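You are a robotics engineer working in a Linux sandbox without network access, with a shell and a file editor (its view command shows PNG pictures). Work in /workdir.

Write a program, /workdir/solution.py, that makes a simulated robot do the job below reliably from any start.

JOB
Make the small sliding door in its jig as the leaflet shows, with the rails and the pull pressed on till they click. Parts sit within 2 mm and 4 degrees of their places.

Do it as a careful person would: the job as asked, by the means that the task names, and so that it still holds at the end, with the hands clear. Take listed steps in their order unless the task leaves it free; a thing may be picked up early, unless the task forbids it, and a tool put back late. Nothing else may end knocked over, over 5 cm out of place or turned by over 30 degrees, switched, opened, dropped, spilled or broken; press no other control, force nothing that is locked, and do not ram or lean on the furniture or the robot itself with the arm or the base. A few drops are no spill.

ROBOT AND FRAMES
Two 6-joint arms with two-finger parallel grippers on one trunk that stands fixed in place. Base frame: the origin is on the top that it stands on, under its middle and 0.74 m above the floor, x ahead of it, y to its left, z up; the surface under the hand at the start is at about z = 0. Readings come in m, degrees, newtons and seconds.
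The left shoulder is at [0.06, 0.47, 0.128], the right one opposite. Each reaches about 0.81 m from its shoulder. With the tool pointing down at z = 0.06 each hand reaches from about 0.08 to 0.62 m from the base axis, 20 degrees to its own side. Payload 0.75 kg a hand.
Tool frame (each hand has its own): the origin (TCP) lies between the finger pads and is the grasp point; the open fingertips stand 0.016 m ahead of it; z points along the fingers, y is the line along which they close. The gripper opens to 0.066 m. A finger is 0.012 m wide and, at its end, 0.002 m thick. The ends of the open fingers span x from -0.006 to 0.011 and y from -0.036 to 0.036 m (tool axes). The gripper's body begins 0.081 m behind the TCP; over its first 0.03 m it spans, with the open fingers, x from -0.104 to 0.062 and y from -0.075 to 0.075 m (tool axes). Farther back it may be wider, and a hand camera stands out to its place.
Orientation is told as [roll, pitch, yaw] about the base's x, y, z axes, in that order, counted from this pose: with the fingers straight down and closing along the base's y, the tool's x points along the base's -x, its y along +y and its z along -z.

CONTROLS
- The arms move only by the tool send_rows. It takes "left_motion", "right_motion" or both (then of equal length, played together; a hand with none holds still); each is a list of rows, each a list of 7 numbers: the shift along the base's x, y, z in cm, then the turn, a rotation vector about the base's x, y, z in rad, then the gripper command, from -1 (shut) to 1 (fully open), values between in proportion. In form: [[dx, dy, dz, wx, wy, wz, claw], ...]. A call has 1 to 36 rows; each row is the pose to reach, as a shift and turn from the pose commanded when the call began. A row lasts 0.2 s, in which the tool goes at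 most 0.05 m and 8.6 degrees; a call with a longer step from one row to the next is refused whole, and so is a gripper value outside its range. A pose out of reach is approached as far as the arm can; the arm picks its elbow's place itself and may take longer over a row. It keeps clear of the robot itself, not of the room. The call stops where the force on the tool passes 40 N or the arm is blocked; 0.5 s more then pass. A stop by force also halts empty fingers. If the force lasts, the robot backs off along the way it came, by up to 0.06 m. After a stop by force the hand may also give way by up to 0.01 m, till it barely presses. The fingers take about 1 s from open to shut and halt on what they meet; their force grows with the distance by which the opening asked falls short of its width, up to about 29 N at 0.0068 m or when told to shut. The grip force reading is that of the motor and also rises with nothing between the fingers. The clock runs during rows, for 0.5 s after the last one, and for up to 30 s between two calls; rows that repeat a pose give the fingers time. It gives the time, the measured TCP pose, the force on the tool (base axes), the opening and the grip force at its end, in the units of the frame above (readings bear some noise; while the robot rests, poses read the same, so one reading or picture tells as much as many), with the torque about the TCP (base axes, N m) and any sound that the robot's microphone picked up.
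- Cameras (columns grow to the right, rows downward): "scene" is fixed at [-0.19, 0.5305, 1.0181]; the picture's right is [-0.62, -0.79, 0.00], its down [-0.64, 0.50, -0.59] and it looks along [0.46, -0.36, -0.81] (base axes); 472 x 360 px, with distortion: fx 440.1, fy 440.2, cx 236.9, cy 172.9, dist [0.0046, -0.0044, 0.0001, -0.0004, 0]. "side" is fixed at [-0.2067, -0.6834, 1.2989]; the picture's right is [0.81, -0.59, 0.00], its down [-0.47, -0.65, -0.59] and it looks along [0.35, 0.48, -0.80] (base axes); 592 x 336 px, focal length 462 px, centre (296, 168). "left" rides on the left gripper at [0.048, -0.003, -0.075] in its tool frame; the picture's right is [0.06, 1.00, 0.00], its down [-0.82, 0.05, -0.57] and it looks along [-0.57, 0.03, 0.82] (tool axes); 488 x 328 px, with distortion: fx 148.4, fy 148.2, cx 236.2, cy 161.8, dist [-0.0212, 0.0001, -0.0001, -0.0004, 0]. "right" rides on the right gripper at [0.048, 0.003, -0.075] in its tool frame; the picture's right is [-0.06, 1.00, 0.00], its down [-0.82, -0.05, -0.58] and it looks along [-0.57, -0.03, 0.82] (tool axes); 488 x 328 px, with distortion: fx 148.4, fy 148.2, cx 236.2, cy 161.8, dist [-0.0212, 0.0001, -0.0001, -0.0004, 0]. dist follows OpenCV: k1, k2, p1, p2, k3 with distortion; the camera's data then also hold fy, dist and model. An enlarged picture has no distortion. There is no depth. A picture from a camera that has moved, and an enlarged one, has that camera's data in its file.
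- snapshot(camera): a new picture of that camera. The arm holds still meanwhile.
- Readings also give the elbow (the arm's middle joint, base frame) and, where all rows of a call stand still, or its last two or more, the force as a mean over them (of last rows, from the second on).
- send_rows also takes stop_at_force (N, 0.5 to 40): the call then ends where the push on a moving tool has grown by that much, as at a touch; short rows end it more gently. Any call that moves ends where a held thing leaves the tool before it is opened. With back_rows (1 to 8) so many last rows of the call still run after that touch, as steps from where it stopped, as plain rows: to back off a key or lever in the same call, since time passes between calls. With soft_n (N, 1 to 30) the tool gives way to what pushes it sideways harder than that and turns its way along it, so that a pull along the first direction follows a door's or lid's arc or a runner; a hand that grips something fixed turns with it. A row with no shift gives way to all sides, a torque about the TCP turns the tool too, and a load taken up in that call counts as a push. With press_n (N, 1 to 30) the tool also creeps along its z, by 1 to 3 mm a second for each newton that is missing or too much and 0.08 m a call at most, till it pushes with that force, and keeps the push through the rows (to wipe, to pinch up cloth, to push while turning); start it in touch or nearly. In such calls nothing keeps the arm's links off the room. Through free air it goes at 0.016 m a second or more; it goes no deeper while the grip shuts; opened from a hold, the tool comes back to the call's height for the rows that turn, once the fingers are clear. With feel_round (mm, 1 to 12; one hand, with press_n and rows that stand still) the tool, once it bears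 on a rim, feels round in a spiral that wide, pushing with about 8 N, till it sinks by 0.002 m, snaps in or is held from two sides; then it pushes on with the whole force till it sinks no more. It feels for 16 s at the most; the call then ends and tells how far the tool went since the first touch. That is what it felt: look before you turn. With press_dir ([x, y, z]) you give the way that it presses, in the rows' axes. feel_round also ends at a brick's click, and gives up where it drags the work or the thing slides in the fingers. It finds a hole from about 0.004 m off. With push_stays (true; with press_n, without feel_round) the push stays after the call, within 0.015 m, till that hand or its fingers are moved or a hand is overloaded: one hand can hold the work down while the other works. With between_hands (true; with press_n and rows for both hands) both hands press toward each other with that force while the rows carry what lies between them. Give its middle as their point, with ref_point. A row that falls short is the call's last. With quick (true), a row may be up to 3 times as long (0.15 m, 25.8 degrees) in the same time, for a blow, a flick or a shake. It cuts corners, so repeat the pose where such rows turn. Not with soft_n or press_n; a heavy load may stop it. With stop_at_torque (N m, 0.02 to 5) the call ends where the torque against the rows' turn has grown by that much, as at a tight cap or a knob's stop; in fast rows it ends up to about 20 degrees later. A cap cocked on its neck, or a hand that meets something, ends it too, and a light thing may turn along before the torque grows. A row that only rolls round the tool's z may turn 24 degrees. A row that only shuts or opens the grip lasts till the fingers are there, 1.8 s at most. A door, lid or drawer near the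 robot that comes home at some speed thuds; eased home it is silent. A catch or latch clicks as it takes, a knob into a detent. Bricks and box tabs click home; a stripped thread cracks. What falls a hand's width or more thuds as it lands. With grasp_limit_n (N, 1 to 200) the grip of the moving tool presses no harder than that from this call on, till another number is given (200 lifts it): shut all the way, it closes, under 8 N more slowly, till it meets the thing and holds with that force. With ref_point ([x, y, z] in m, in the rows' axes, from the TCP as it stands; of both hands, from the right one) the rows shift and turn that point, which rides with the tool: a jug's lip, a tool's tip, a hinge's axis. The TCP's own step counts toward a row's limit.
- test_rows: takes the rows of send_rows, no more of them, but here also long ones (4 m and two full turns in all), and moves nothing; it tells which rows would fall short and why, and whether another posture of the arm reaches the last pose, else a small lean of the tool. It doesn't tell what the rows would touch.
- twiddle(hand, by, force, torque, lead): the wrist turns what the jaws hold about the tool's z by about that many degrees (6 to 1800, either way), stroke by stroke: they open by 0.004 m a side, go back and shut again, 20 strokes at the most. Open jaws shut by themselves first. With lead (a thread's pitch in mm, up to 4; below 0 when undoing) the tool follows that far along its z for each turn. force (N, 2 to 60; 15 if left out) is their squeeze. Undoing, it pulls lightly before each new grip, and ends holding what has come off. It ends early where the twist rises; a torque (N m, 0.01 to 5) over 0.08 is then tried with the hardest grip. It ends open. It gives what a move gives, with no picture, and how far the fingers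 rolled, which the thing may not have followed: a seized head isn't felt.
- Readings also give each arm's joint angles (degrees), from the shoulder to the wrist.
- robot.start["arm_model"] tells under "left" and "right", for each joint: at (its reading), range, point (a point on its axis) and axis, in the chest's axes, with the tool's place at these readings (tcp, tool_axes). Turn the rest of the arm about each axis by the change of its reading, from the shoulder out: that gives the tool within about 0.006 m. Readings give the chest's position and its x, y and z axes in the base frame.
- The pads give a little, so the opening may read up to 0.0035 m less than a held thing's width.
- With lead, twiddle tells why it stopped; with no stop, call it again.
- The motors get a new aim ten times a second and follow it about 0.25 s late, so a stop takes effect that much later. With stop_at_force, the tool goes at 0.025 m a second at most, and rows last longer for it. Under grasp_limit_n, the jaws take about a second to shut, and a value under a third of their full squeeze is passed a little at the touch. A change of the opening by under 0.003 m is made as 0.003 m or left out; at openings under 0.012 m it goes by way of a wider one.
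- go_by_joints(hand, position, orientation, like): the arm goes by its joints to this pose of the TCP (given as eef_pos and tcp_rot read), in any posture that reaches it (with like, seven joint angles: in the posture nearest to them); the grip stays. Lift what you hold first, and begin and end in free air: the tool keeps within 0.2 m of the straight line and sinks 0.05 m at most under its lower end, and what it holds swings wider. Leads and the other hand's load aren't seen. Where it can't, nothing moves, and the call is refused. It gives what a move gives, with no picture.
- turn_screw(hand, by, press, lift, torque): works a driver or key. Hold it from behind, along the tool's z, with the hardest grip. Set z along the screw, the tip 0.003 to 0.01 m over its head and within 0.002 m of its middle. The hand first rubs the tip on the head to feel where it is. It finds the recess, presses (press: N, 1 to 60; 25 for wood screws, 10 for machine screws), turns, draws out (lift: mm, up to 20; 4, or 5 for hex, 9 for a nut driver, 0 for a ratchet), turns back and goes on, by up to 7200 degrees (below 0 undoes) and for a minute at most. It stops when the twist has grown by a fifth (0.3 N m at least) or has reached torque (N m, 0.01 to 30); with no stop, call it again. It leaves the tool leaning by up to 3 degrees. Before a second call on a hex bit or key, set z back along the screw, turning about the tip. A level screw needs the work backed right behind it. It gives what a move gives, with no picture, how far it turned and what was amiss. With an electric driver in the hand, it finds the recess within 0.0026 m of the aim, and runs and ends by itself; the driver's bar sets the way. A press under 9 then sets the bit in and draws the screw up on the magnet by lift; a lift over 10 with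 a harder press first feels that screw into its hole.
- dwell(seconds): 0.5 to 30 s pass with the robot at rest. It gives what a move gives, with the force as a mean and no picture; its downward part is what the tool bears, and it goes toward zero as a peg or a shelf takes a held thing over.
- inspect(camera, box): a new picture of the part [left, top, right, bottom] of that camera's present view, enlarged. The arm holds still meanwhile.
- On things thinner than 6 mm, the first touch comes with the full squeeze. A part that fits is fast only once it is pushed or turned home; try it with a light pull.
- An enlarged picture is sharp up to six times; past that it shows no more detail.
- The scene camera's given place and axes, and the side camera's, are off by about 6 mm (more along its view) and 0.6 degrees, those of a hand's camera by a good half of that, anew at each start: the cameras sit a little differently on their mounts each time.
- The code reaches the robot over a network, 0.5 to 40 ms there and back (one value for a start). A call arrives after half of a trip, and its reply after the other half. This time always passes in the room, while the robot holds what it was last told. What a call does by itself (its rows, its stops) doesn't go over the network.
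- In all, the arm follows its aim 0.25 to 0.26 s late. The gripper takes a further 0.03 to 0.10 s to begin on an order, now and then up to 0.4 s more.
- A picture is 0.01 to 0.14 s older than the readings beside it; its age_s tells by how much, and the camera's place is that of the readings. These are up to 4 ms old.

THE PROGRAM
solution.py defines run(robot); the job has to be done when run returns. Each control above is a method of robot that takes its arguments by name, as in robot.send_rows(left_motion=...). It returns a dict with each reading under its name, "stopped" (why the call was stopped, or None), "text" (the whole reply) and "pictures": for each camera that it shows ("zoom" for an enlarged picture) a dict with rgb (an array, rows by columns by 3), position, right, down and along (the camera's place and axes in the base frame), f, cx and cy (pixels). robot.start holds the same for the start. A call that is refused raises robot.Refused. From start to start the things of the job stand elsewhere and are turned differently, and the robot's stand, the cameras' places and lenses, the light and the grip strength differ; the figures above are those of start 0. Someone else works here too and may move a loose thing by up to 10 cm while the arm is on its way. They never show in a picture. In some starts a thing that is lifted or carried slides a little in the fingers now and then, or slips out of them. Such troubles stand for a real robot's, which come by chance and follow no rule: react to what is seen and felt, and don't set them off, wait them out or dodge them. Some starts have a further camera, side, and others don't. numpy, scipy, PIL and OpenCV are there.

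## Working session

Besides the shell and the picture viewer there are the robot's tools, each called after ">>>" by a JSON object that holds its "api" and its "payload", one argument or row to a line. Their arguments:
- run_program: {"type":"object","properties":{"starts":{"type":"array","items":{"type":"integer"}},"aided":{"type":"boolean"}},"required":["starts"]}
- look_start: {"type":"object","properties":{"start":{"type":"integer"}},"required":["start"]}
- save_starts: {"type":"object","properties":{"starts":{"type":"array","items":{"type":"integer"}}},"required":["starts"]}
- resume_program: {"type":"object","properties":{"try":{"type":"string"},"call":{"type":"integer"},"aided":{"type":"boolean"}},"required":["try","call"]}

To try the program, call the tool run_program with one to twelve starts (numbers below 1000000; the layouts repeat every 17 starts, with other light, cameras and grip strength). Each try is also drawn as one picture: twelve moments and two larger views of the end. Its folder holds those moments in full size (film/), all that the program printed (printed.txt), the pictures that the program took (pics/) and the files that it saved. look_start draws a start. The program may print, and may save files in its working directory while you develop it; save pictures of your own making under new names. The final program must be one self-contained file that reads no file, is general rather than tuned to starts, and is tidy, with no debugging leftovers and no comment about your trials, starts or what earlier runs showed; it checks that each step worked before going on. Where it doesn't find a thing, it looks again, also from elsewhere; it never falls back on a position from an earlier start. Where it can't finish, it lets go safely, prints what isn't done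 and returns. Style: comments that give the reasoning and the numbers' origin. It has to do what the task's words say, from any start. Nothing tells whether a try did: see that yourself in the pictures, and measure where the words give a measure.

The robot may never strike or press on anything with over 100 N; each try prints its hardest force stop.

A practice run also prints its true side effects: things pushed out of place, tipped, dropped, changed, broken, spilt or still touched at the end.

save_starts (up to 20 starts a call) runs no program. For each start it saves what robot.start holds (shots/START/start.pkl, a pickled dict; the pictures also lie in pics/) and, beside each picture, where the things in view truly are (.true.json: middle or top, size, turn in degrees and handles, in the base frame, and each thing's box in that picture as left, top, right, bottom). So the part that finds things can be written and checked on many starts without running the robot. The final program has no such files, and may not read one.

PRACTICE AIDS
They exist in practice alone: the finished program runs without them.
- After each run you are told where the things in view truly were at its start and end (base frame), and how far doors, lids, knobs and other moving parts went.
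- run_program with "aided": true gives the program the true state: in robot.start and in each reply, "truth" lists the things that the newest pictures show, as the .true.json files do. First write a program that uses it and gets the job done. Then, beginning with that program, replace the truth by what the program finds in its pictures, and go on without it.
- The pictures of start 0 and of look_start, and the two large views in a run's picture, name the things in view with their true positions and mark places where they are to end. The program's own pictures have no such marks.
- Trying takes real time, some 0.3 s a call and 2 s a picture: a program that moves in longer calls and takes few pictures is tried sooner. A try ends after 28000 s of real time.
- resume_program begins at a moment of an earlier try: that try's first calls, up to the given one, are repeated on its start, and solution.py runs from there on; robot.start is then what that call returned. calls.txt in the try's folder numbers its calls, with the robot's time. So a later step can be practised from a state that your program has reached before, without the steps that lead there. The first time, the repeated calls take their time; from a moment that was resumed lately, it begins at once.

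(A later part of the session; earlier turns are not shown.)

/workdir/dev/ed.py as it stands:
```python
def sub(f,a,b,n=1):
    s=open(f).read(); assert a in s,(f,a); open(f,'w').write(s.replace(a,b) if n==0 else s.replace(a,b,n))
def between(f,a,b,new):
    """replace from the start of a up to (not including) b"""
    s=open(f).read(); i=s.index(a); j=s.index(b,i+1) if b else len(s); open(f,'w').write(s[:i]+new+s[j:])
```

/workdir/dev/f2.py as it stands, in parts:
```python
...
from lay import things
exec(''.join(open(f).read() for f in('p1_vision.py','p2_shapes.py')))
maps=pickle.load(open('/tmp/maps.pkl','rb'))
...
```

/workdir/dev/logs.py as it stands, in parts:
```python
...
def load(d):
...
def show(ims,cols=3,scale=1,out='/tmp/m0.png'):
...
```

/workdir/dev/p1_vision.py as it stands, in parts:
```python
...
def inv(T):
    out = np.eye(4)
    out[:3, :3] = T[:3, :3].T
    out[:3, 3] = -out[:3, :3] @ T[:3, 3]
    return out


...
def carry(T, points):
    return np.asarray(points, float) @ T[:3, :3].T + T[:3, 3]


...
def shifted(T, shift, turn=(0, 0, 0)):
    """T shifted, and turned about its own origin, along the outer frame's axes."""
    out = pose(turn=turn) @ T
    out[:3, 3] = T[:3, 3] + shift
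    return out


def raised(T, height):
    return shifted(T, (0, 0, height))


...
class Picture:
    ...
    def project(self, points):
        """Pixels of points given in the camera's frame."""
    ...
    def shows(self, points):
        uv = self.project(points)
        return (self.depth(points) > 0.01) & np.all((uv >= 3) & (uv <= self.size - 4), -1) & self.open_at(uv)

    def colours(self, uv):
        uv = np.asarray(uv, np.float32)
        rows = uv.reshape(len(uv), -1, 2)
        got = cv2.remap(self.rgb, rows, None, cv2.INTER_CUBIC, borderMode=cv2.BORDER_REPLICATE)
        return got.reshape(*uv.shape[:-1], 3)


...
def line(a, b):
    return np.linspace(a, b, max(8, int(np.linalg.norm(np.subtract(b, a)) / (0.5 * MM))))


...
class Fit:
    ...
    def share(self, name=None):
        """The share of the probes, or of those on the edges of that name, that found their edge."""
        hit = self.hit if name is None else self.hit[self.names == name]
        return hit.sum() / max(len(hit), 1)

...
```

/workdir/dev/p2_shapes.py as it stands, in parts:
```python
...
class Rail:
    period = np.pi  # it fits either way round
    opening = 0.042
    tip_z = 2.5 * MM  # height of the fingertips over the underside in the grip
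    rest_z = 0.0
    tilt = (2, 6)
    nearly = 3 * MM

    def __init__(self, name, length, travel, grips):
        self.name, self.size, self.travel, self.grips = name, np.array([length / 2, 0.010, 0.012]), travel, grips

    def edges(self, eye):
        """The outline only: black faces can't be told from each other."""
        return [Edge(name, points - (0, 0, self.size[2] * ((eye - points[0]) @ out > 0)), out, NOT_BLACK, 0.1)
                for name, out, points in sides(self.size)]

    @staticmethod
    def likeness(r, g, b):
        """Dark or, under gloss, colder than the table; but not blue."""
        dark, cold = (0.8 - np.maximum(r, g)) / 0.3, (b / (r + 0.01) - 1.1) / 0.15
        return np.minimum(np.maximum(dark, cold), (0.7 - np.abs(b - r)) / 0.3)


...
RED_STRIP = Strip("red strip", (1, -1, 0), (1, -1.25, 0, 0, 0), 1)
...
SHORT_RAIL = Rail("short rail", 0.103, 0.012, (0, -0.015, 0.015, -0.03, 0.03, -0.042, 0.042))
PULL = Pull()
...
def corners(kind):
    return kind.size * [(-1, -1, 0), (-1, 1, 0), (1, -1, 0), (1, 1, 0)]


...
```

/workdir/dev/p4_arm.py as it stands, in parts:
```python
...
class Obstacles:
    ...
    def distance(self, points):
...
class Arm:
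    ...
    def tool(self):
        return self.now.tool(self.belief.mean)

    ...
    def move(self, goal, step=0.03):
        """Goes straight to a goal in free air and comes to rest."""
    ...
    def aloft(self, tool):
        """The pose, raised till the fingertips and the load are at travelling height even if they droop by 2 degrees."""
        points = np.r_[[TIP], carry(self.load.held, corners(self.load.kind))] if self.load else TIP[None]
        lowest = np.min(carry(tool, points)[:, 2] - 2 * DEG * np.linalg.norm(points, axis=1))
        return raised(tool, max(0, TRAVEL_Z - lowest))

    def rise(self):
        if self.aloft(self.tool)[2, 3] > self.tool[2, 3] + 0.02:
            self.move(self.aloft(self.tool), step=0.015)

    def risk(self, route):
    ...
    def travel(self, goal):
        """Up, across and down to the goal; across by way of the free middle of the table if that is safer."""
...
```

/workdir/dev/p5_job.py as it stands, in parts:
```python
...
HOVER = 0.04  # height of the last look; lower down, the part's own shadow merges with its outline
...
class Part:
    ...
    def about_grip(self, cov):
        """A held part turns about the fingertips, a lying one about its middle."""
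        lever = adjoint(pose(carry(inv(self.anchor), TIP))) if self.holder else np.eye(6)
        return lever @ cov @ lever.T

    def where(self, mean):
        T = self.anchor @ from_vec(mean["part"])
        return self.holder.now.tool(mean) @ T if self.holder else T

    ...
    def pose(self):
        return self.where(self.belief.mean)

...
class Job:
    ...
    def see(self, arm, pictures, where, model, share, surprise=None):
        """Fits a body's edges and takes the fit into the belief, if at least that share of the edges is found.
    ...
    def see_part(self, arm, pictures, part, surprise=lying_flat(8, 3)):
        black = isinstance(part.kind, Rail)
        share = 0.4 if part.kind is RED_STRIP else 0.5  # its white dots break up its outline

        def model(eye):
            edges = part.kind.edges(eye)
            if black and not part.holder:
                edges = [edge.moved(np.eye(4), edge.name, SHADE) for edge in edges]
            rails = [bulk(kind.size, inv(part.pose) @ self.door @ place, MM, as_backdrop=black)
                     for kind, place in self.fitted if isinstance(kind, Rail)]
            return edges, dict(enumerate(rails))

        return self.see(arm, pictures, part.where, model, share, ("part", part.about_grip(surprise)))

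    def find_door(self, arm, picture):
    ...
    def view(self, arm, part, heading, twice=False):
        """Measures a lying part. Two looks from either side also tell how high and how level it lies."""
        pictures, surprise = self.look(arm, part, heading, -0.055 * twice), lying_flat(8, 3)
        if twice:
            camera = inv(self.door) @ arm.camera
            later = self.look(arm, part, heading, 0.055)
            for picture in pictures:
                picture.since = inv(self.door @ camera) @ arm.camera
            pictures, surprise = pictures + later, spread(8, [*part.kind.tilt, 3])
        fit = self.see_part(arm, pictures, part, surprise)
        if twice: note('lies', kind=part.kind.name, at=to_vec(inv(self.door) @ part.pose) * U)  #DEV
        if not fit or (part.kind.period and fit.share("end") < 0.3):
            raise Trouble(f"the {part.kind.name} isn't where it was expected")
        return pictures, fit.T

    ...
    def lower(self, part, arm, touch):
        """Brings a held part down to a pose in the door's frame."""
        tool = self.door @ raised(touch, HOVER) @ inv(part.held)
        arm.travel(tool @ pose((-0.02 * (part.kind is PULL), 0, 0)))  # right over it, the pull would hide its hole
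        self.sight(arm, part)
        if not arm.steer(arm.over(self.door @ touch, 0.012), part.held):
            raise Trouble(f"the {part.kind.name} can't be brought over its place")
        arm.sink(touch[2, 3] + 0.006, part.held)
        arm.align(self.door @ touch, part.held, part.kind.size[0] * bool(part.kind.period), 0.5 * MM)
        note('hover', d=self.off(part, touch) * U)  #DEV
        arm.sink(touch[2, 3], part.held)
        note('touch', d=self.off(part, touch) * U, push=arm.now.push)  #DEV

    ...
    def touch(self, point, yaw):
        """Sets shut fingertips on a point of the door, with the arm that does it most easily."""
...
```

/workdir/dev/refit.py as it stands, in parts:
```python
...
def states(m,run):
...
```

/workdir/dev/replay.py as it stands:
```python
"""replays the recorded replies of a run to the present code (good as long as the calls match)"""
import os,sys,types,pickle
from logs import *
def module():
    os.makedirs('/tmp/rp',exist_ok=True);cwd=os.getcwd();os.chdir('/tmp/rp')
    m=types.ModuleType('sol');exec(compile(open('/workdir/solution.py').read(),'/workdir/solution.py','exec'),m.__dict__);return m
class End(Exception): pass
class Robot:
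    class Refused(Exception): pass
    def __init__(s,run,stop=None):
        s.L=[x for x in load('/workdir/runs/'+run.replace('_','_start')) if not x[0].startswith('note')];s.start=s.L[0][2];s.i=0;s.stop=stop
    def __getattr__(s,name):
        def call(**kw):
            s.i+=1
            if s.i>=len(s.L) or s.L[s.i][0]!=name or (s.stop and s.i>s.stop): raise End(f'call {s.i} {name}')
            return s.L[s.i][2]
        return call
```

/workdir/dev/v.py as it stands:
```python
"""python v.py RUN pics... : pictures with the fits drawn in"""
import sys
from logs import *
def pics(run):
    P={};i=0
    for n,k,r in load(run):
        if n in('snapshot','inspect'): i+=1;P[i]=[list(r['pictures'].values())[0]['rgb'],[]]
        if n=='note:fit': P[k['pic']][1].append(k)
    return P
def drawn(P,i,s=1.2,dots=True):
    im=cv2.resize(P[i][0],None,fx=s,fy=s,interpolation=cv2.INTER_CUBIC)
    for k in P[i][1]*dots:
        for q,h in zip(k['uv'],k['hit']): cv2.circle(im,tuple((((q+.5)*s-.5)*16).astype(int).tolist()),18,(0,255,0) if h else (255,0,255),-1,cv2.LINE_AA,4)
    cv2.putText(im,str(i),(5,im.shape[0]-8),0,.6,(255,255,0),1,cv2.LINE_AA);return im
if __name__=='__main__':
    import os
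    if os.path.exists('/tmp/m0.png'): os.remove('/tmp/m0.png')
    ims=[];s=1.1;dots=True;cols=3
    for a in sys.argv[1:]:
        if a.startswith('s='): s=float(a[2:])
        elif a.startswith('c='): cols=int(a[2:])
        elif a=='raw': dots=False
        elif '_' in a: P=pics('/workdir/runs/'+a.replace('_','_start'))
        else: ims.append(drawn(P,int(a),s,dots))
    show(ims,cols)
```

```bash
cd /workdir/dev; python - <<'E'
from ed import *
f='p5_job.py'
sub(f,"        share = 0.4 if part.kind is RED_STRIP else 0.5  # its white dots break up its outline\n","        share, ends = (0.4, 0.2) if part.kind is RED_STRIP else (0.5, 0.35)  # white blossoms break up its outline\n")
sub(f,'''        return self.see(arm, pictures, part.where, model, share, ("part", part.about_grip(surprise)))
''','''        fit = self.see(arm, pictures, part.where, model, share, ("part", part.about_grip(surprise)))
        # The long sides would fit just as well if the part had been moved along its length.
        return fit if fit and (part.kind is PULL or fit.share("end") > ends) else None
''')
sub(f,'''if not fit or (part.kind.period and fit.share("end") < 0.3):''','if not fit:')
f='p4_arm.py'
sub(f,'''        if self.aloft(self.tool)[2, 3] > self.tool[2, 3] + 0.02:
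            self.move(self.aloft(self.tool), step=0.015)
''','''        """Goes up to travelling height; a load within 4 cm of something is drawn away from it, lest it rub."""
        def room(tool):
            return min(0.04, self.obstacles.distance(carry(tool @ self.load.held, corners(self.load.kind))).min())

        goal = self.aloft(self.tool)
        if goal[2, 3] > self.tool[2, 3] + 0.02:
            goals = [shifted(goal, (x, y, 0)) for x, y in itertools.product((0, -0.015, 0.015), repeat=2)]
            self.move(max(goals, key=room) if self.load else goal, step=0.015)
''')
E
cd ..; K='plan|held|TROUBLE|hover|light|felt|lies|gripped|pressed|DONE' N=400 W=140 ./L 021_71 ' steer ' | awk '/plan kind=short/{f=1} f' | head -50
```

```text
c553 p129 plan kind=short rail cost=0.1634 arm=right at=[394.4 -356.8 -0.0 0.0 -0.0 104.6] grip=[-2.7 0.0 18.5 0.0 0.0 180.0] goal=[-140.0 0
c580 p135 gripped w=0.0191 miss=[0.5 0.2 -0.4 -0.1 -0.1 0.1] tip=[-0.5 -0.2 2.9]
c584 p138 held tip=[0.2 0.0 2.6] turn=[0.3 0.2 -179.9] T=short:386,-362,60,-166,2
c588 p141 held tip=[0.2 0.1 4.8] turn=[0.1 0.2 -180.0] T=short:282,-172,74,-90,1
c604 p141 hover d=[-0.9 -0.9 5.1 -1.0 0.3 -0.4] T=short:283,-169,41,-90,1
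c616 p141 light d=[1.4 1.3 1.2 0.9 -1.0 -0.2] push=14.49 k=False T=short:281,-171,25,-90,1
c629 p141 DONE kind=short rail T=short:281,-171,24,-90,0
c635 p144 plan kind=short rail cost=1.334 arm=left at=[431.3 -1.3 -0.1 0.0 -0.0 112.2] grip=[27.3 -0.0 18.5 0.0 0.0 180.0] goal=[140.0 0.0 9
c664 p150 gripped w=0.0191 miss=[0.4 -0.8 1.0 -0.1 -0.1 0.0] tip=[29.6 0.8 1.5]
c665 p150 TEXT text=stopped in row 7 (left hand): the held thing left the tool; the commanded pose is now the measured one
c665 p150 TROUBLE why=the short rail slipped out of the fingers T=short:400,11,6,-178,180
c701 p168 lies kind=short rail at=[40.7 -119.0 0.0 -0.0 -0.0 1.9] T=short:400,11,6,-178,180
c702 p168 plan kind=short rail cost=1.225 arm=left at=[399.0 15.3 0.0 0.0 -0.0 93.1] grip=[-12.3 0.0 18.5 0.0 0.0 0.0] goal=[140.0 0.0 -90.0
c731 p174 gripped w=0.0191 miss=[-0.8 -0.2 -0.3 -0.1 0.2 -0.0] tip=[-14.2 0.2 2.7]
c735 p177 held tip=[-16.2 0.0 2.5] turn=[0.2 0.8 0.3] T=short:400,11,70,-178,180
c739 p180 held tip=[-16.2 0.0 2.4] turn=[0.3 0.9 0.3] T=short:278,108,78,90,178
c758 p180 hover d=[0.8 -1.1 5.7 -0.8 -0.4 -0.2] T=short:279,109,42,90,178
c766 p180 light d=[-0.1 1.4 9.2 0.4 0.5 0.1] push=12.71 k=False T=short:278,111,33,90,177
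c771 p180 felt d=[-0.5 1.6 8.3 -0.2 -0.0 0.1] push=6.364 k=False T=short:281,-170,24,-90,0
c773 p180 felt d=[-1.2 1.3 7.3 -0.8 -0.8 0.5] push=10.28 k=False T=short:277,111,33,90,177
c783 p183 held tip=[-17.1 0.0 0.2] turn=[0.2 6.1 0.2] T=short:270,112,72,89,175
c808 p183 hover d=[1.0 -0.6 5.3 -1.1 0.5 -0.1] T=short:276,110,39,90,177
c814 p183 light d=[0.9 -1.3 12.9 -0.9 0.6 0.0] push=12.83 k=False T=short:276,109,33,89,176
c820 p183 felt d=[0.7 -2.2 11.5 -1.8 0.1 0.5] push=9.974 k=False T=short:276,109,33,90,176
c824 p183 felt d=[0.4 -1.5 10.2 -2.5 -0.2 0.6] push=11.16 k=False T=short:282,-171,24,-90,0
c834 p186 held tip=[-13.6 -0.0 -2.4] turn=[0.6 15.6 0.2] T=short:273,111,72,90,170
c852 p186 hover d=[0.6 -0.6 5.3 -0.7 -0.6 -0.1] T=short:280,109,40,90,178
c860 p186 light d=[0.4 -1.4 11.1 -0.1 -0.5 -0.1] push=13.27 k=False T=short:280,108,33,90,177
c866 p186 felt d=[1.0 -2.9 7.1 -1.6 -1.8 -0.1] push=11.45 k=False T=short:281,-169,24,-90,0
c872 p186 felt d=[1.2 0.7 7.2 -2.3 -2.4 0.3] push=10.99 k=False T=short:281,-170,24,-90,0
c878 p186 TROUBLE why=the short rail won't go down into its place T=short:269,117,54,90,179
c930 p204 lies kind=short rail at=[59.7 -110.3 0.0 0.0 -0.0 0.9] T=short:391,31,6,-179,180
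c931 p204 plan kind=short rail cost=8.26 arm=left at=[388.8 35.4 0.0 0.0 -0.0 92.2] grip=[-2.7 0.0 18.5 0.0 0.0 180.0] goal=[140.0 0.0 90.0]
c960 p210 gripped w=0.0191 miss=[-0.3 0.6 -0.4 -0.1 -0.0 -0.2] tip=[0.3 -0.7 2.9]
c964 p213 held tip=[0.5 0.0 1.6] turn=[0.3 -0.0 -179.9] T=short:388,34,50,-179,177
c968 p216 held tip=[0.5 0.1 1.6] turn=[0.3 0.0 -179.9] T=short:279,110,75,-90,178
c994 p216 hover d=[-0.2 0.8 4.6 0.9 0.2 0.3] T=short:280,110,40,-90,179
c1003 p216 light d=[1.5 -0.3 9.1 -0.1 -0.5 0.1] push=13.93 k=False T=long:342,-30,24,90,0
c1010 p216 felt d=[0.6 0.5 8.1 0.5 0.8 1.3] push=10.74 k=False T=long:343,-29,24,90,0
c1015 p216 felt d=[3.6 0.8 6.7 1.3 0.5 0.2] push=11.31 k=False T=short:282,-171,24,-90,0
c1024 p219 held tip=[0.1 0.1 -0.9] turn=[-6.1 0.4 -179.8] T=short:274,111,74,-90,175
c1049 p219 hover d=[-0.7 0.6 4.1 0.7 0.7 0.1] T=short:282,111,41,-90,179
c1059 p219 light d=[-0.3 -0.7 5.9 -0.2 0.1 -0.0] push=12.89 k=False T=short:281,112,31,-90,179
c1065 p219 felt d=[0.7 -0.6 3.9 1.4 1.0 -0.1] push=10.31 k=False T=short:281,-169,24,-90,0
c1069 p219 felt d=[0.7 -1.3 2.2 1.9 1.5 0.7] push=10.3 k=False T=short:280,-170,24,-90,0
c1127 p220 pressed at=[2.2 -2.8 0.2] push=11.74 T=short:280,125,22,-90,160
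c1135 p220 pressed at=[2.0 -2.5 0.3] push=29.66 k=False T=short:280,125,22,-90,160
c1160 p226 lies kind=short rail at=[156.7 0.4 14.8 3.0 2.9 90.1] T=short:280,126,22,-90,160
c1160 p226 TROUBLE why=the short rail isn't where it was expected T=short:280,126,22,-90,160
c1197 p244 lies kind=short rail at=[157.4 1.0 13.8 -0.8 0.8 -90.1] T=short:280,126,22,-90,160
```

```bash
cd /workdir; grep -B2 "can't be made out" runs/021_start76/log.txt | grep door_at | cut -c1-210; grep -h "fit what=door_at" runs/021_start76/log.txt | tail -32 | sed 's/.*\(p[0-9]*\) t.*share=\(....\).*found/\1 \2/' | cut -c1-100 | awk 'NR%3==0'; K='TROUBLE|good=False|seen kind=short' N=400 W=190 ./L 021_67 ' steer |jig_at' | tail -12
```

```text
c745 p198 t722 fit what=door_at good=False share=0/0 d=[0.0 0.0 0.0 0.0 0.0 0.0]
c835 p228 t816 fit what=door_at good=False share=0/0 d=[0.0 0.0 0.0 0.0 0.0 0.0]
c924 p258 t910 fit what=door_at good=False share=0/0 d=[0.0 0.0 0.0 0.0 0.0 0.0]
c1015 p288 t1010 fit what=door_at good=False share=0/0 d=[0.0 0.0 0.0 0.0 0.0 0.0]
c1103 p318 t1106 fit what=door_at good=False share=0/0 d=[0.0 0.0 0.0 0.0 0.0 0.0]
c1193 p348 t1210 fit what=door_at good=False share=0/0 d=[0.0 0.0 0.0 0.0 0.0 0.0]
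p321 0.92={0:7/9 1:9/9 2:21/21 3:21/21 core:10/14 jig:55/59}
p324 1/1 ={2:8/8 jig:24/24}
p327 0.90={0:7/9 1:9/9 2:16/16 3:16/16 core:12/14 jig:65/74}
p330 0.94={0:9/13 1:14/14 2:17/17 3:8/8 core:18/20 jig:64/65}
p350 0.61={0:3/4 1:6/6 2:17/19 3:28/29 core:3/9 jig:43/60}
p353 0.90={0:3/8 1:9/9 2:2/2 3:19/23 core:11/14 jig:66/66}
p356 0.87={0:4/7 1:7/7 2:13/13 3:2/4 core:8/8 jig:45/51}
p359 0.80={0:7/10 1:11/11 2:16/16 3:17/21 core:12/13 jig:61/61}
p393 0.98={0:5/5 1:3/3 2:35/35 3:39/39 core:15/16 jig:84/86}
p408 0.92={0:6/11 1:11/12 2:2/2 3:47/47 jig:11/11}
c319 p81 TROUBLE why=the long rail slipped out of the fingers T=long:59,209,6,135,0
c572 p127 seen kind=short rail at=[98.3 426.0 9.0 42.4]/[93.1 372.0 -195.0 26.5]
c657 p142 seen kind=short rail at=[98.3 426.0 9.0 42.4]
c662 p145 fit what=where good=False share=0.4844/0.4844 d=[5.6 11.0 -0.2 0.0 -0.0 1.9] found={end:6/10 side:25/54}
c662 p145 TROUBLE why=no short rail was found within reach T=short:280,-71,24,90,0
c690 p157 seen kind=short rail at=[98.9 426.0 9.0 47.6]/[26.0 60.0 -3.0 90.0]
c888 p199 TROUBLE why=the pull slipped out of the fingers T=brass:89,-205,8,-9,1
c934 p223 fit what=where good=False share=0/0 d=[0.0 0.0 0.0 0.0 0.0 0.0] found={cup:0/11 side:0/40}
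c934 p223 TROUBLE why=the pull has moved T=brass:30,-262,7,-8,0
```

```bash
cd /workdir; awk '/ p18[0-9] | p19[0-8] /' runs/021_start76/log.txt | grep -Ev ' steer | test | sink | align ' | tail -14 | cut -c1-200; cd dev; python v.py 021_76 196 197 198 s=0.8 2>&1 | cut -c1-200; cp /tmp/m0.png /tmp/m1.png;  python v.py 021_71 166 172 175 s=0.8 2>&1 | cut -c1-200
```

```text
c685 p183 t675 pressed at=[0.7 1.0 12.2] push=26.05 k=True T=long:220,-31,24,-90,0
c702 p183 t690 DONE kind=long rail T=long:220,-31,24,-90,0
c702 p183 t690 seen kind=short rail at=[99.9 144.0 -219.0 84.7]/[97.2 336.0 -363.0 142.9]/[25.9 606.0 609.0 148.2]/[25.4 315.0 609.0 148.2]
c707 p186 t697 fit what=where good=True share=1/1 d=[-5.7 4.1 -0.1 0.0 -0.0 2.8] found={end:10/10 side:55/55}
c708 p186 t697 plan kind=short rail cost=0.09378 arm=right at=[338.1 -369.6 -0.0 0.0 -0.0 145.7] grip=[-2.7 0.0 18.5 0.0 0.0 180.0] goal=[-140.0 0.0 90.0] direct=True
c712 p189 t698 fit what=where good=True share=1/1 d=[0.1 -0.2 -0.0 -0.0 -0.0 0.0] found={end:11/11 side:57/57}
c717 p192 t701 fit what=where good=True share=1/1 d=[-0.1 0.0 0.1 -0.0 -0.0 0.0] found={end:16/16 side:83/83}
c737 p192 t717 gripped w=0.019 miss=[0.4 0.3 0.7 0.3 -0.2 -0.0] tip=[-0.4 -0.3 1.8]
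c741 p195 t719 fit what=where good=True share=1/1 d=[-0.9 0.0 0.0 0.0 -0.2 -0.0] found={end:8/8 side:97/97}
c741 p195 t719 held tip=[0.5 -0.0 1.8] turn=[0.6 0.0 180.0] T=short:336,-368,62,-124,1
c745 p198 t722 fit what=where good=True share=1/1 d=[-0.0 0.0 0.1 0.1 -0.1 -0.0] found={end:8/8 side:83/83}
c745 p198 t722 held tip=[0.5 -0.0 1.7] turn=[0.7 0.1 180.0] T=short:281,-174,76,-90,0
c745 p198 t722 fit what=door_at good=False share=0/0 d=[0.0 0.0 0.0 0.0 0.0 0.0]
c745 p198 t722 TROUBLE why=the door can't be made out T=short:281,-174,76,-90,0
```

View /tmp/m1.png

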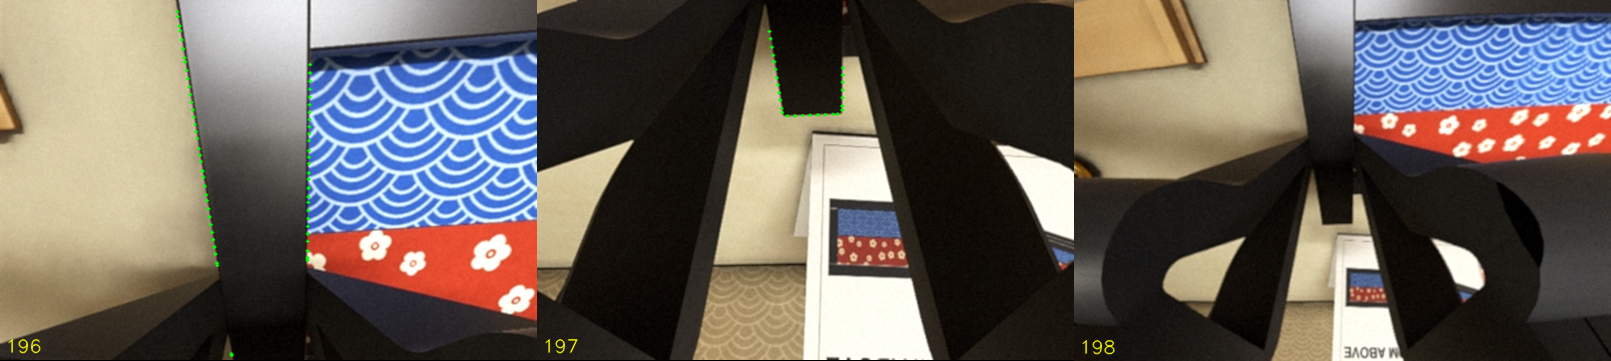

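View /tmp/m0.png

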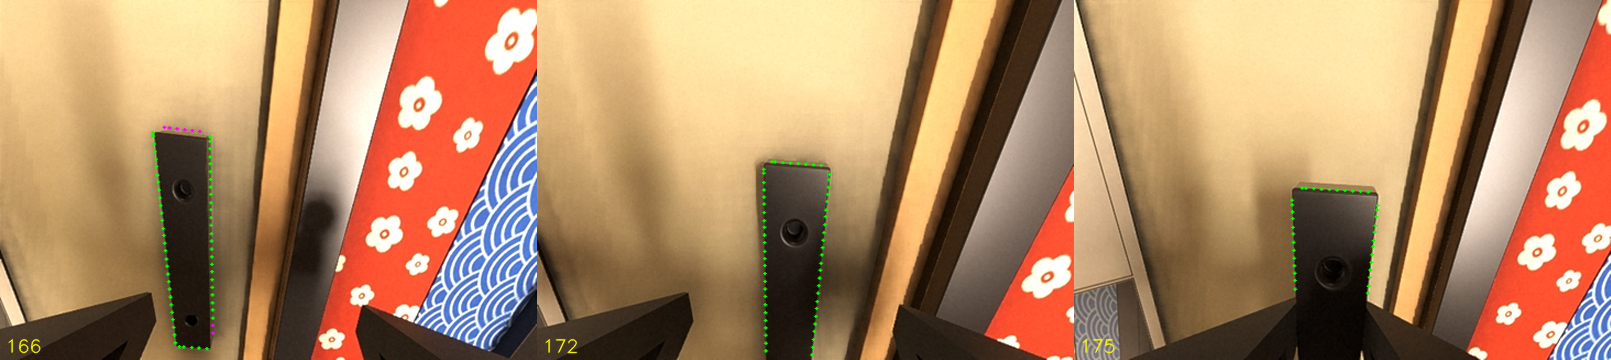

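```bash
cd /workdir/dev; python - <<'E'
from ed import *
f='p5_job.py'
sub(f,'''        tool = self.door @ raised(touch, HOVER) @ inv(part.held)
        arm.travel(tool @ pose((-0.02 * (part.kind is PULL), 0, 0)))  # right over it, the pull would hide its hole
''','''        # Right over its place, a short rail would hide the door's end from the camera, and the pull its hole.
        inward = -0.025 * np.sign(touch[0, 3]) * (part.kind is SHORT_RAIL)
        tool = self.door @ shifted(touch, (inward, 0, HOVER)) @ inv(part.held)
        arm.travel(tool @ pose((-0.02 * (part.kind is PULL), 0, 0)))
''')
sub('p2_shapes.py','''    @staticmethod
    def likeness(r, g, b):
        """Dark or''','''    def lies_upturned(self, pictures, T):
        """Whether the rail, seen at T, shows a peg hole: a short stretch of its middle line, a third darker."""
        spine, dips = carry(T, line(self.size * (-0.85, 0, 1), self.size * (0.85, 0, 1))), []
        for picture in pictures:
            light = np.log(picture.colours(picture.project(spine)).mean(1).clip(0) + 10)
            light = np.convolve(np.where(picture.shows(spine), light, np.nan), np.ones(6) / 6, "valid")
            dips += list(np.minimum(light[:-32], light[32:]) - light[16:-16])  # against 8 mm before and behind
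        self.dip = np.nanmax(dips)  #DEV
        return np.any(np.array(dips) > 0.3)

    @staticmethod
    def likeness(r, g, b):
        """Dark or''')
E
bash build.sh; cat refit.py; cat rec2.py | head -60
```

```text
1656 ../solution.py
"""python refit.py [kind-filter] RUNS... : refits recorded states with the present code"""
import sys,collections
from replay import *
def states(m,run):
    L=load('/workdir/runs/'+run.replace('_','_start'));P=[None]+[list(r['pictures'].values())[0] for n,k,r in L if n in('snapshot','inspect')]
    class R: start=L[0][2];Refused=Exception
    j=m.Job(R);K={k.name:k for k in m.KINDS}
    for n,k,r in L:
        if n!='note:state': continue
        arm=[a for a in j.arms if a.side==k['side']][0];vars(arm.now).update(k['now']);j.anchor=k['anchor'];j.fitted=[(K[a],T) for a,T in k['fitted']]
        part=None
        if k['part']: part=m.Part(j.belief,K[k['part'][0]],k['part'][1],np.eye(6));part.holder=arm if k['part'][2] else None
        j.belief.mean,j.belief.cov=dict(k['mean']),k['cov'].copy()
        if 'door' in k['mean']: j.belief.mean={('jig' if a=='door' else a):v for a,v in k['mean'].items()};j.belief.renew('core',m.spread([.8,.8,0],[0,0,.25]))
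        def pics():
            ps=[m.Picture(P[i]) for i in range(k['pic']-k['n']+1,k['pic']+1)]
            for p in ps: m.blank_fingers(p,m.inv(arm.tool)@arm.camera,arm.now.opening)
            for p,s in zip(ps,k.get('since',[])): p.since=s
            return ps
        label=(f"door{len(j.fitted)}" if k['name']=='see_door' else k['part'][0].split()[0]+('-held' if k['part'][2] else ''))
        yield label,k,j,arm,part,pics
def picture_of(m,fit,n,s=1):
    p=fit.probes;im=cv2.resize(p.pictures[n].rgb.astype(np.uint8),None,fx=s,fy=s,interpolation=cv2.INTER_CUBIC);uv=p.each(m.Picture.project,m.carry(fit.T,p.points))
    for q,h in zip(uv[p.source==n],fit.hit[p.source==n]): cv2.circle(im,tuple((((q+.5)*s-.5)*16).astype(int).tolist()),18,(0,255,0) if h else (255,0,255),-1,cv2.LINE_AA,4)
    return im
if __name__=='__main__':
    import re
    m=module();got={};m.note=lambda name,fit=None,**kw:(kw.get('what')=='jig_at')==('JIG' in os.environ) and got.update(fit=fit,**kw)
    S=collections.defaultdict(list);worst=[]
    for run in sys.argv[2:]:
        for label,k,j,arm,part,pics in states(m,run):
            if not re.search(sys.argv[1],label): continue
            getattr(j,k['name'])(arm,pics(),part,*k.get('more',[m.spread([4,.3,4],[1,5,.3])]*(k['name']=='see_part' and bool(part.holder))));f=got['fit'];S[label].append((round(f.share(),2),run,k['pic']))
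            if hasattr(f,'probes') and f.share()>0.05:
                n=max(np.unique(f.probes.source),key=lambda n:(~f.hit[f.probes.source==n]).sum());im=picture_of(m,f,n);im=cv2.resize(im,(520,350),interpolation=cv2.INTER_AREA)
                cv2.putText(im,f'{run} p{k["pic"]} {label} {f.share():.2f}',(5,340),0,.5,(255,255,0),1,cv2.LINE_AA)
                worst=[w for w in worst if w[2]!=(run,label) or w[0]<f.share()]
                if all(w[2]!=(run,label) for w in worst): worst=sorted(worst+[(f.share(),im,(run,label))],key=lambda w:w[0])[:6]
    for l,v in sorted(S.items()):
        s=np.array([x[0] for x in v]);print(l,len(v),'median %.2f p10 %.2f'%(np.median(s),np.percentile(s,10)),*[f'{a}:{b}:p{c}' for a,b,c in sorted(v)[:4]])
    if os.path.exists('/tmp/m0.png'): os.remove('/tmp/m0.png')
    show([w[1] for w in worst],3)


import pickle as _pk, time as _tm
U = np.r_[[1000] * 3, [57.2958] * 3]
np.set_printoptions(precision=1, suppress=True, linewidth=250, floatmode='fixed')
_S = dict(call=0, pic=0, t=0)
_log = open('log.txt', 'w'); _f = open('log.pkl', 'wb')
def _fmt(v):
    if isinstance(v, np.ndarray): return '[' + ' '.join(f'{x:.1f}' for x in v.ravel()) + ']'
    if isinstance(v, (float, np.floating)): return f'{v:.4g}'
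    if isinstance(v, dict): return '{' + ' '.join(f'{k}:{_fmt(x)}' for k, x in sorted(v.items())) + '}'
    if isinstance(v, (list, tuple)): return '/'.join(map(_fmt, v))
    return str(v)
def note(name, fit=None, **kw):
    if name == 'seen': _S['kind'] = kw['kind']
    if fit is not None and hasattr(fit, 'probes'):
        p = fit.probes; uv = p.each(Picture.project, carry(fit.T, p.points))
        for n in np.unique(p.source):
            _pk.dump(('note:fit', dict(pic=_S['pic'] - len(p.pictures) + 1 + n, uv=uv[p.source == n], hit=fit.hit[p.source == n]), None), _f)
        kw['found'] = {str(n): (int(fit.hit[fit.names == n].sum()), int((fit.names == n).sum())) for n in set(fit.names)}
    if name in ('hover', 'touch', 'light', 'felt', 'twist', 'down', 'lies', 'pressed', 'DONE', 'held', 'TROUBLE') and 'moved' in _S: kw['T'] = _S['moved']
    print(f"c{_S['call']} p{_S['pic']} t{_S['t']:.0f} {name}", *(f'{k}={_fmt(v)}' for k, v in kw.items()), file=_log, flush=True)
def keep_map(t):
    np.save(f"map{_S['call']}.npy", t.colours.astype(np.float16))
class _Rec:
    def __init__(s, robot):
        s._r = robot; s.start = robot.start; s.Refused = robot.Refused; s._put('start', {}, robot.start)
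    def _put(s, name, kw, r):
        if isinstance(r, dict):
            r = dict(r); r['pictures'] = {c: {**p, 'rgb': cv2.imencode('.png', p['rgb'], [cv2.IMWRITE_PNG_COMPRESSION, 1])[1].tobytes()} for c, p in (r.get('pictures') or {}).items()}
        _pk.dump((name, kw, r), _f); _f.flush()
    def __getattr__(s, name):
        f = getattr(s._r, name)
        def call(**kw):
            _S['call'] += 1
            try: r = f(**kw)
            except s.Refused as e:
                s._put(name, kw, str(e)); note('REFUSED', why=str(e)); raise
            _S['pic'] += name in ('snapshot', 'inspect'); _S['t'] = r.get('time', _S['t'])
            s._put(name, kw, r)
            for t in r.get('truth') or []:
                if 'centre' not in t: continue
                key = f"{t['name'].split()[0]}:" + ','.join(str(round(v)) for v in (*np.multiply(t['centre'], 1000), t.get('yaw', 0), t.get('tilt', 0)))
                if key not in _S.get('last', {key}) and t['name'].split()[-1] == _S.get('kind', '').split(' ')[-1] and (key not in _S['ever'] or not r.get('pictures') and not _S['fresh']): _S['moved'] = key
                _S.setdefault('next', set()).add(key); _S.setdefault('ever', set()).add(key)
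            _S['last'], _S['next'], _S['fresh'] = _S.get('next', set()), set(), bool(r.get('pictures'))
            if name != 'send_rows' and r.get('heard'): note('HEARD', what=r['heard'], by=name)
            if name == 'send_rows':
                odd = [l for l in r['text'].split('\n') if l and not l.startswith(('left_', 'right_', 'chest', 'time', 'truth', 'stops so far')) and 'joints allow' not in l]
                if odd or r['stopped']: note('TEXT', text=' | '.join(odd)[:300])
            return r
        return call
def _wrap(name):
    f = getattr(Job, name)
    def g(s, arm, pictures, part=None, *more):
        n = arm.now
        _pk.dump(('note:state', dict(name=name, pic=_S['pic'], n=len(pictures), since=[p.since for p in pictures], more=more, side=arm.side, now={k: v for k, v in vars(n).items() if k != 'chain'}, mean=dict(s.belief.mean), cov=s.belief.cov,
                  anchor=s.anchor, fitted=[(k.name, T) for k, T in s.fitted], part=part and (part.kind.name, part.anchor, bool(part.holder))), None), _f)
        return f(s, arm, pictures, part, *more)
    setattr(Job, name, g)
```

```bash
cd /workdir/dev; grep -c "lies_upturned" p2_shapes.py; cat > holes.py <<'E'
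from refit import *
import warnings;warnings.simplefilter('ignore')
m=module();m.note=lambda *a,**k:None
for run in sys.argv[1:]:
    out=[]
    for label,k,j,arm,part,pics in states(m,run):
        if label not in('short','long'): continue
        ps=pics();fit=j.see_part(arm,ps,part,*k['more'])
        if fit: part.kind.lies_upturned(ps,fit.T);out.append(f"{label[0]}{k['pic']}{'*'*(len(ps)>3)}:{part.kind.dip*100:.0f}")
    print(run,*out)
E
export OMP_NUM_THREADS=1; (python holes.py 021_71 021_76 021_67 > /tmp/a0 2>&1 & python holes.py 021_68 021_70 021_77 021_83 020_59 020_61 020_69 020_66 >/tmp/a1 2>&1; wait); cat /tmp/a0 /tmp/a1 | cut -c1-420
```

```text
1
021_71 l75:16 l78:12 l81:22 l90:17 l93:9 l96:8 l114*:9 l117:6 l120:11 s129:9 s132:5 s135:9 s144:11 s147:6 s150:6 s168*:197 s171:134 s174:119 s204*:220 s207:146 s210:149 s244*:113 s247:90 s250:87 s280*:15 s283:0 s286:19 s304*:8 s307:-3 s310:11 s328*:9 s331:16 s334:16 s364*:15 s367:11 s370:17
021_76 l130:3 l133:3 l136:3 l154*:5 l157:2 l160:4 l170:3 l173:4 l176:4 s186:13 s189:17 s192:3 s216*:5 s219:10 s222:8 s246*:18 s249:4 s252:10 s276*:9 s279:6 s282:20 s306*:9 s309:5 s312:33 s336*:1 s339:11 s342:5 s366*:1 s369:5 s372:9 s381:6 s384:8 s387:22 s396:16 s399:19 s402:23
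021_67 l75:10 l78:8 l81:7 l99*:13 l102:7 l105:12 l115:6 l118:4 l121:6 s130:6 s133:12 s136:15 s163*:4 s166:3 s169:8 s178:15 s181:35 s184:15
021_68 l68:4 l71:5 l74:14 l83:6 l86:3 l89:2 l107*:4 l110:5 l113:4 s123:3 s126:5 s147*:1 s150:6 s153:7 s162:-1 s165:2 s168:40 s177:17 s180:31 s183:17
021_70 l75:3 l78:8 l81:6 l91:8 l94:13 l97:41 s107:1 s110:1 s113:4 s122:60 s125:28 s128:35 s137:20 s140:29 s143:40
021_77 l248:12 l251:17 l284*:18 l287:49 l290:52 l299:44 l302:28 l305:25 s314:-4 s317:6 s320:0 s329:6 s332:11 s335:37 s344:30 s347:38 s350:35
021_83 l68:13 l71:9 l104*:13 l107:12 l110:7 l119:12 l122:6 l125:7 s134:7 s137:13 s140:16 s149:9 s152:13 s155:44 s164:35 s167:32 s170:20
020_59 l497:6 l500:3 l510:10 l513:9 l516:3 s526:5 s529:7 s532:2 s541:12 s544:6 s547:38 s571*:6 s574:14 s577:26
020_61 l61:29 l64:32 l67:17 l76:39 l79:43 l82:51 l103*:7 l106:31 l109:20 s118:9 s121:17 s124:11 s133:7 s136:8 s139:13 s148:57 s151:36 s154:21
020_69 l76:6 l79:11 l82:5 l91:12 l94:5 l97:22 s107:13 s110:6 s113:23 s122:51 s125:58 s128:6 s137:26 s140:20 s143:35
020_66 l61:11 l64:9 l67:5 l77:8 l80:10 l83:15 s92:4 s95:4 s98:6 s107:4 s110:9 s113:31 s122:30 s125:15 s128:8
```

```bash
cd /workdir/dev; cat pegs.py | cut -c1-200 | head -14; grep -n "PEG" old/*/p2*.py old/*.py 2>/dev/null | cut -c1-170 | head -5; python - <<'E' 2>&1 | cut -c1-200
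from refit import *
m=module();m.note=lambda *a,**k:None
ims=[]
for label,k,j,arm,part,pics in states(m,'021_71'):
    if label=='short' and k['pic']==171:
        ps=pics();fit=j.see_part(arm,ps,part,*k['more']);p=ps[0]
        g=np.stack(np.meshgrid(np.arange(-.16,.16,.00025),np.arange(-.015,.015,.00025),[.012]),-1)[:,:,0]
        ims.append((p.colours(p.project(m.carry(fit.T,g)))*2).clip(0,255).astype(np.uint8))
    if label=='door0' and k['pic']==12:
        p=pics()[0];g=np.stack(np.meshgrid(np.arange(-.16,.16,.00025),np.arange(-.08,.08,.00025),[.019]),-1)[:,:,0]
        ims.append((p.colours(p.project(m.carry(m.inv(arm.camera)@j.door,g)))).clip(0,255).astype(np.uint8))
    if k['pic']>171: break
im=np.ascontiguousarray(np.vstack(ims))
for x in range(-150,151,30): cv2.line(im,(640+4*x,620),(640+4*x,650),(255,0,0),1);cv2.putText(im,str(x),(625+4*x,615),0,.45,(255,0,0),1)
show([im],1)
E
```

```text
from refit import *
m=module();m.note=lambda *a,**k:None
ims=[]
for label,k,j,arm,part,pics in states(m,'014_11'):
    if label.startswith('door') and k['pic'] in (82,85):
        ps=pics();j.see_door(arm,ps,part)
        x,y=np.meshgrid(np.arange(-.17,.17,.00025),np.arange(.09,-.09,-.00025));P=m.carry(m.inv(arm.camera)@j.door,np.dstack([x,y,0*x+.018]))
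        im=np.zeros(x.shape+(3,),np.uint8)
        for p in ps[::-1]:
            s=p.shows(P);im[s]=p.colours(p.project(P)).clip(0,255)[s]
        for v in range(-160,170,20): cv2.line(im,((v+170)*4,0),((v+170)*4,20),(0,255,0));cv2.putText(im,str(v),((v+170)*4-15,35),0,.45,(0,255,0))
        ims.append(im)
show(ims[:1],1)
old/v1/p2_shapes.py:12:PEG_HEIGHT = 7 * MM
old/v2/p2_shapes.py:13:PEG_HEIGHT = 7 * MM
old/v2/p2_shapes.py:113:LONG_RAIL, SHORT_RAIL = Rail("long rail", 0.300, PEG_HEIGHT), Rail("short rail", 0.103, 0.012)
old/v3/p2_shapes.py:14:PEG_HEIGHT = 7 * MM
old/v3/p2_shapes.py:43:    entry = PEG_HEIGHT / 2
```

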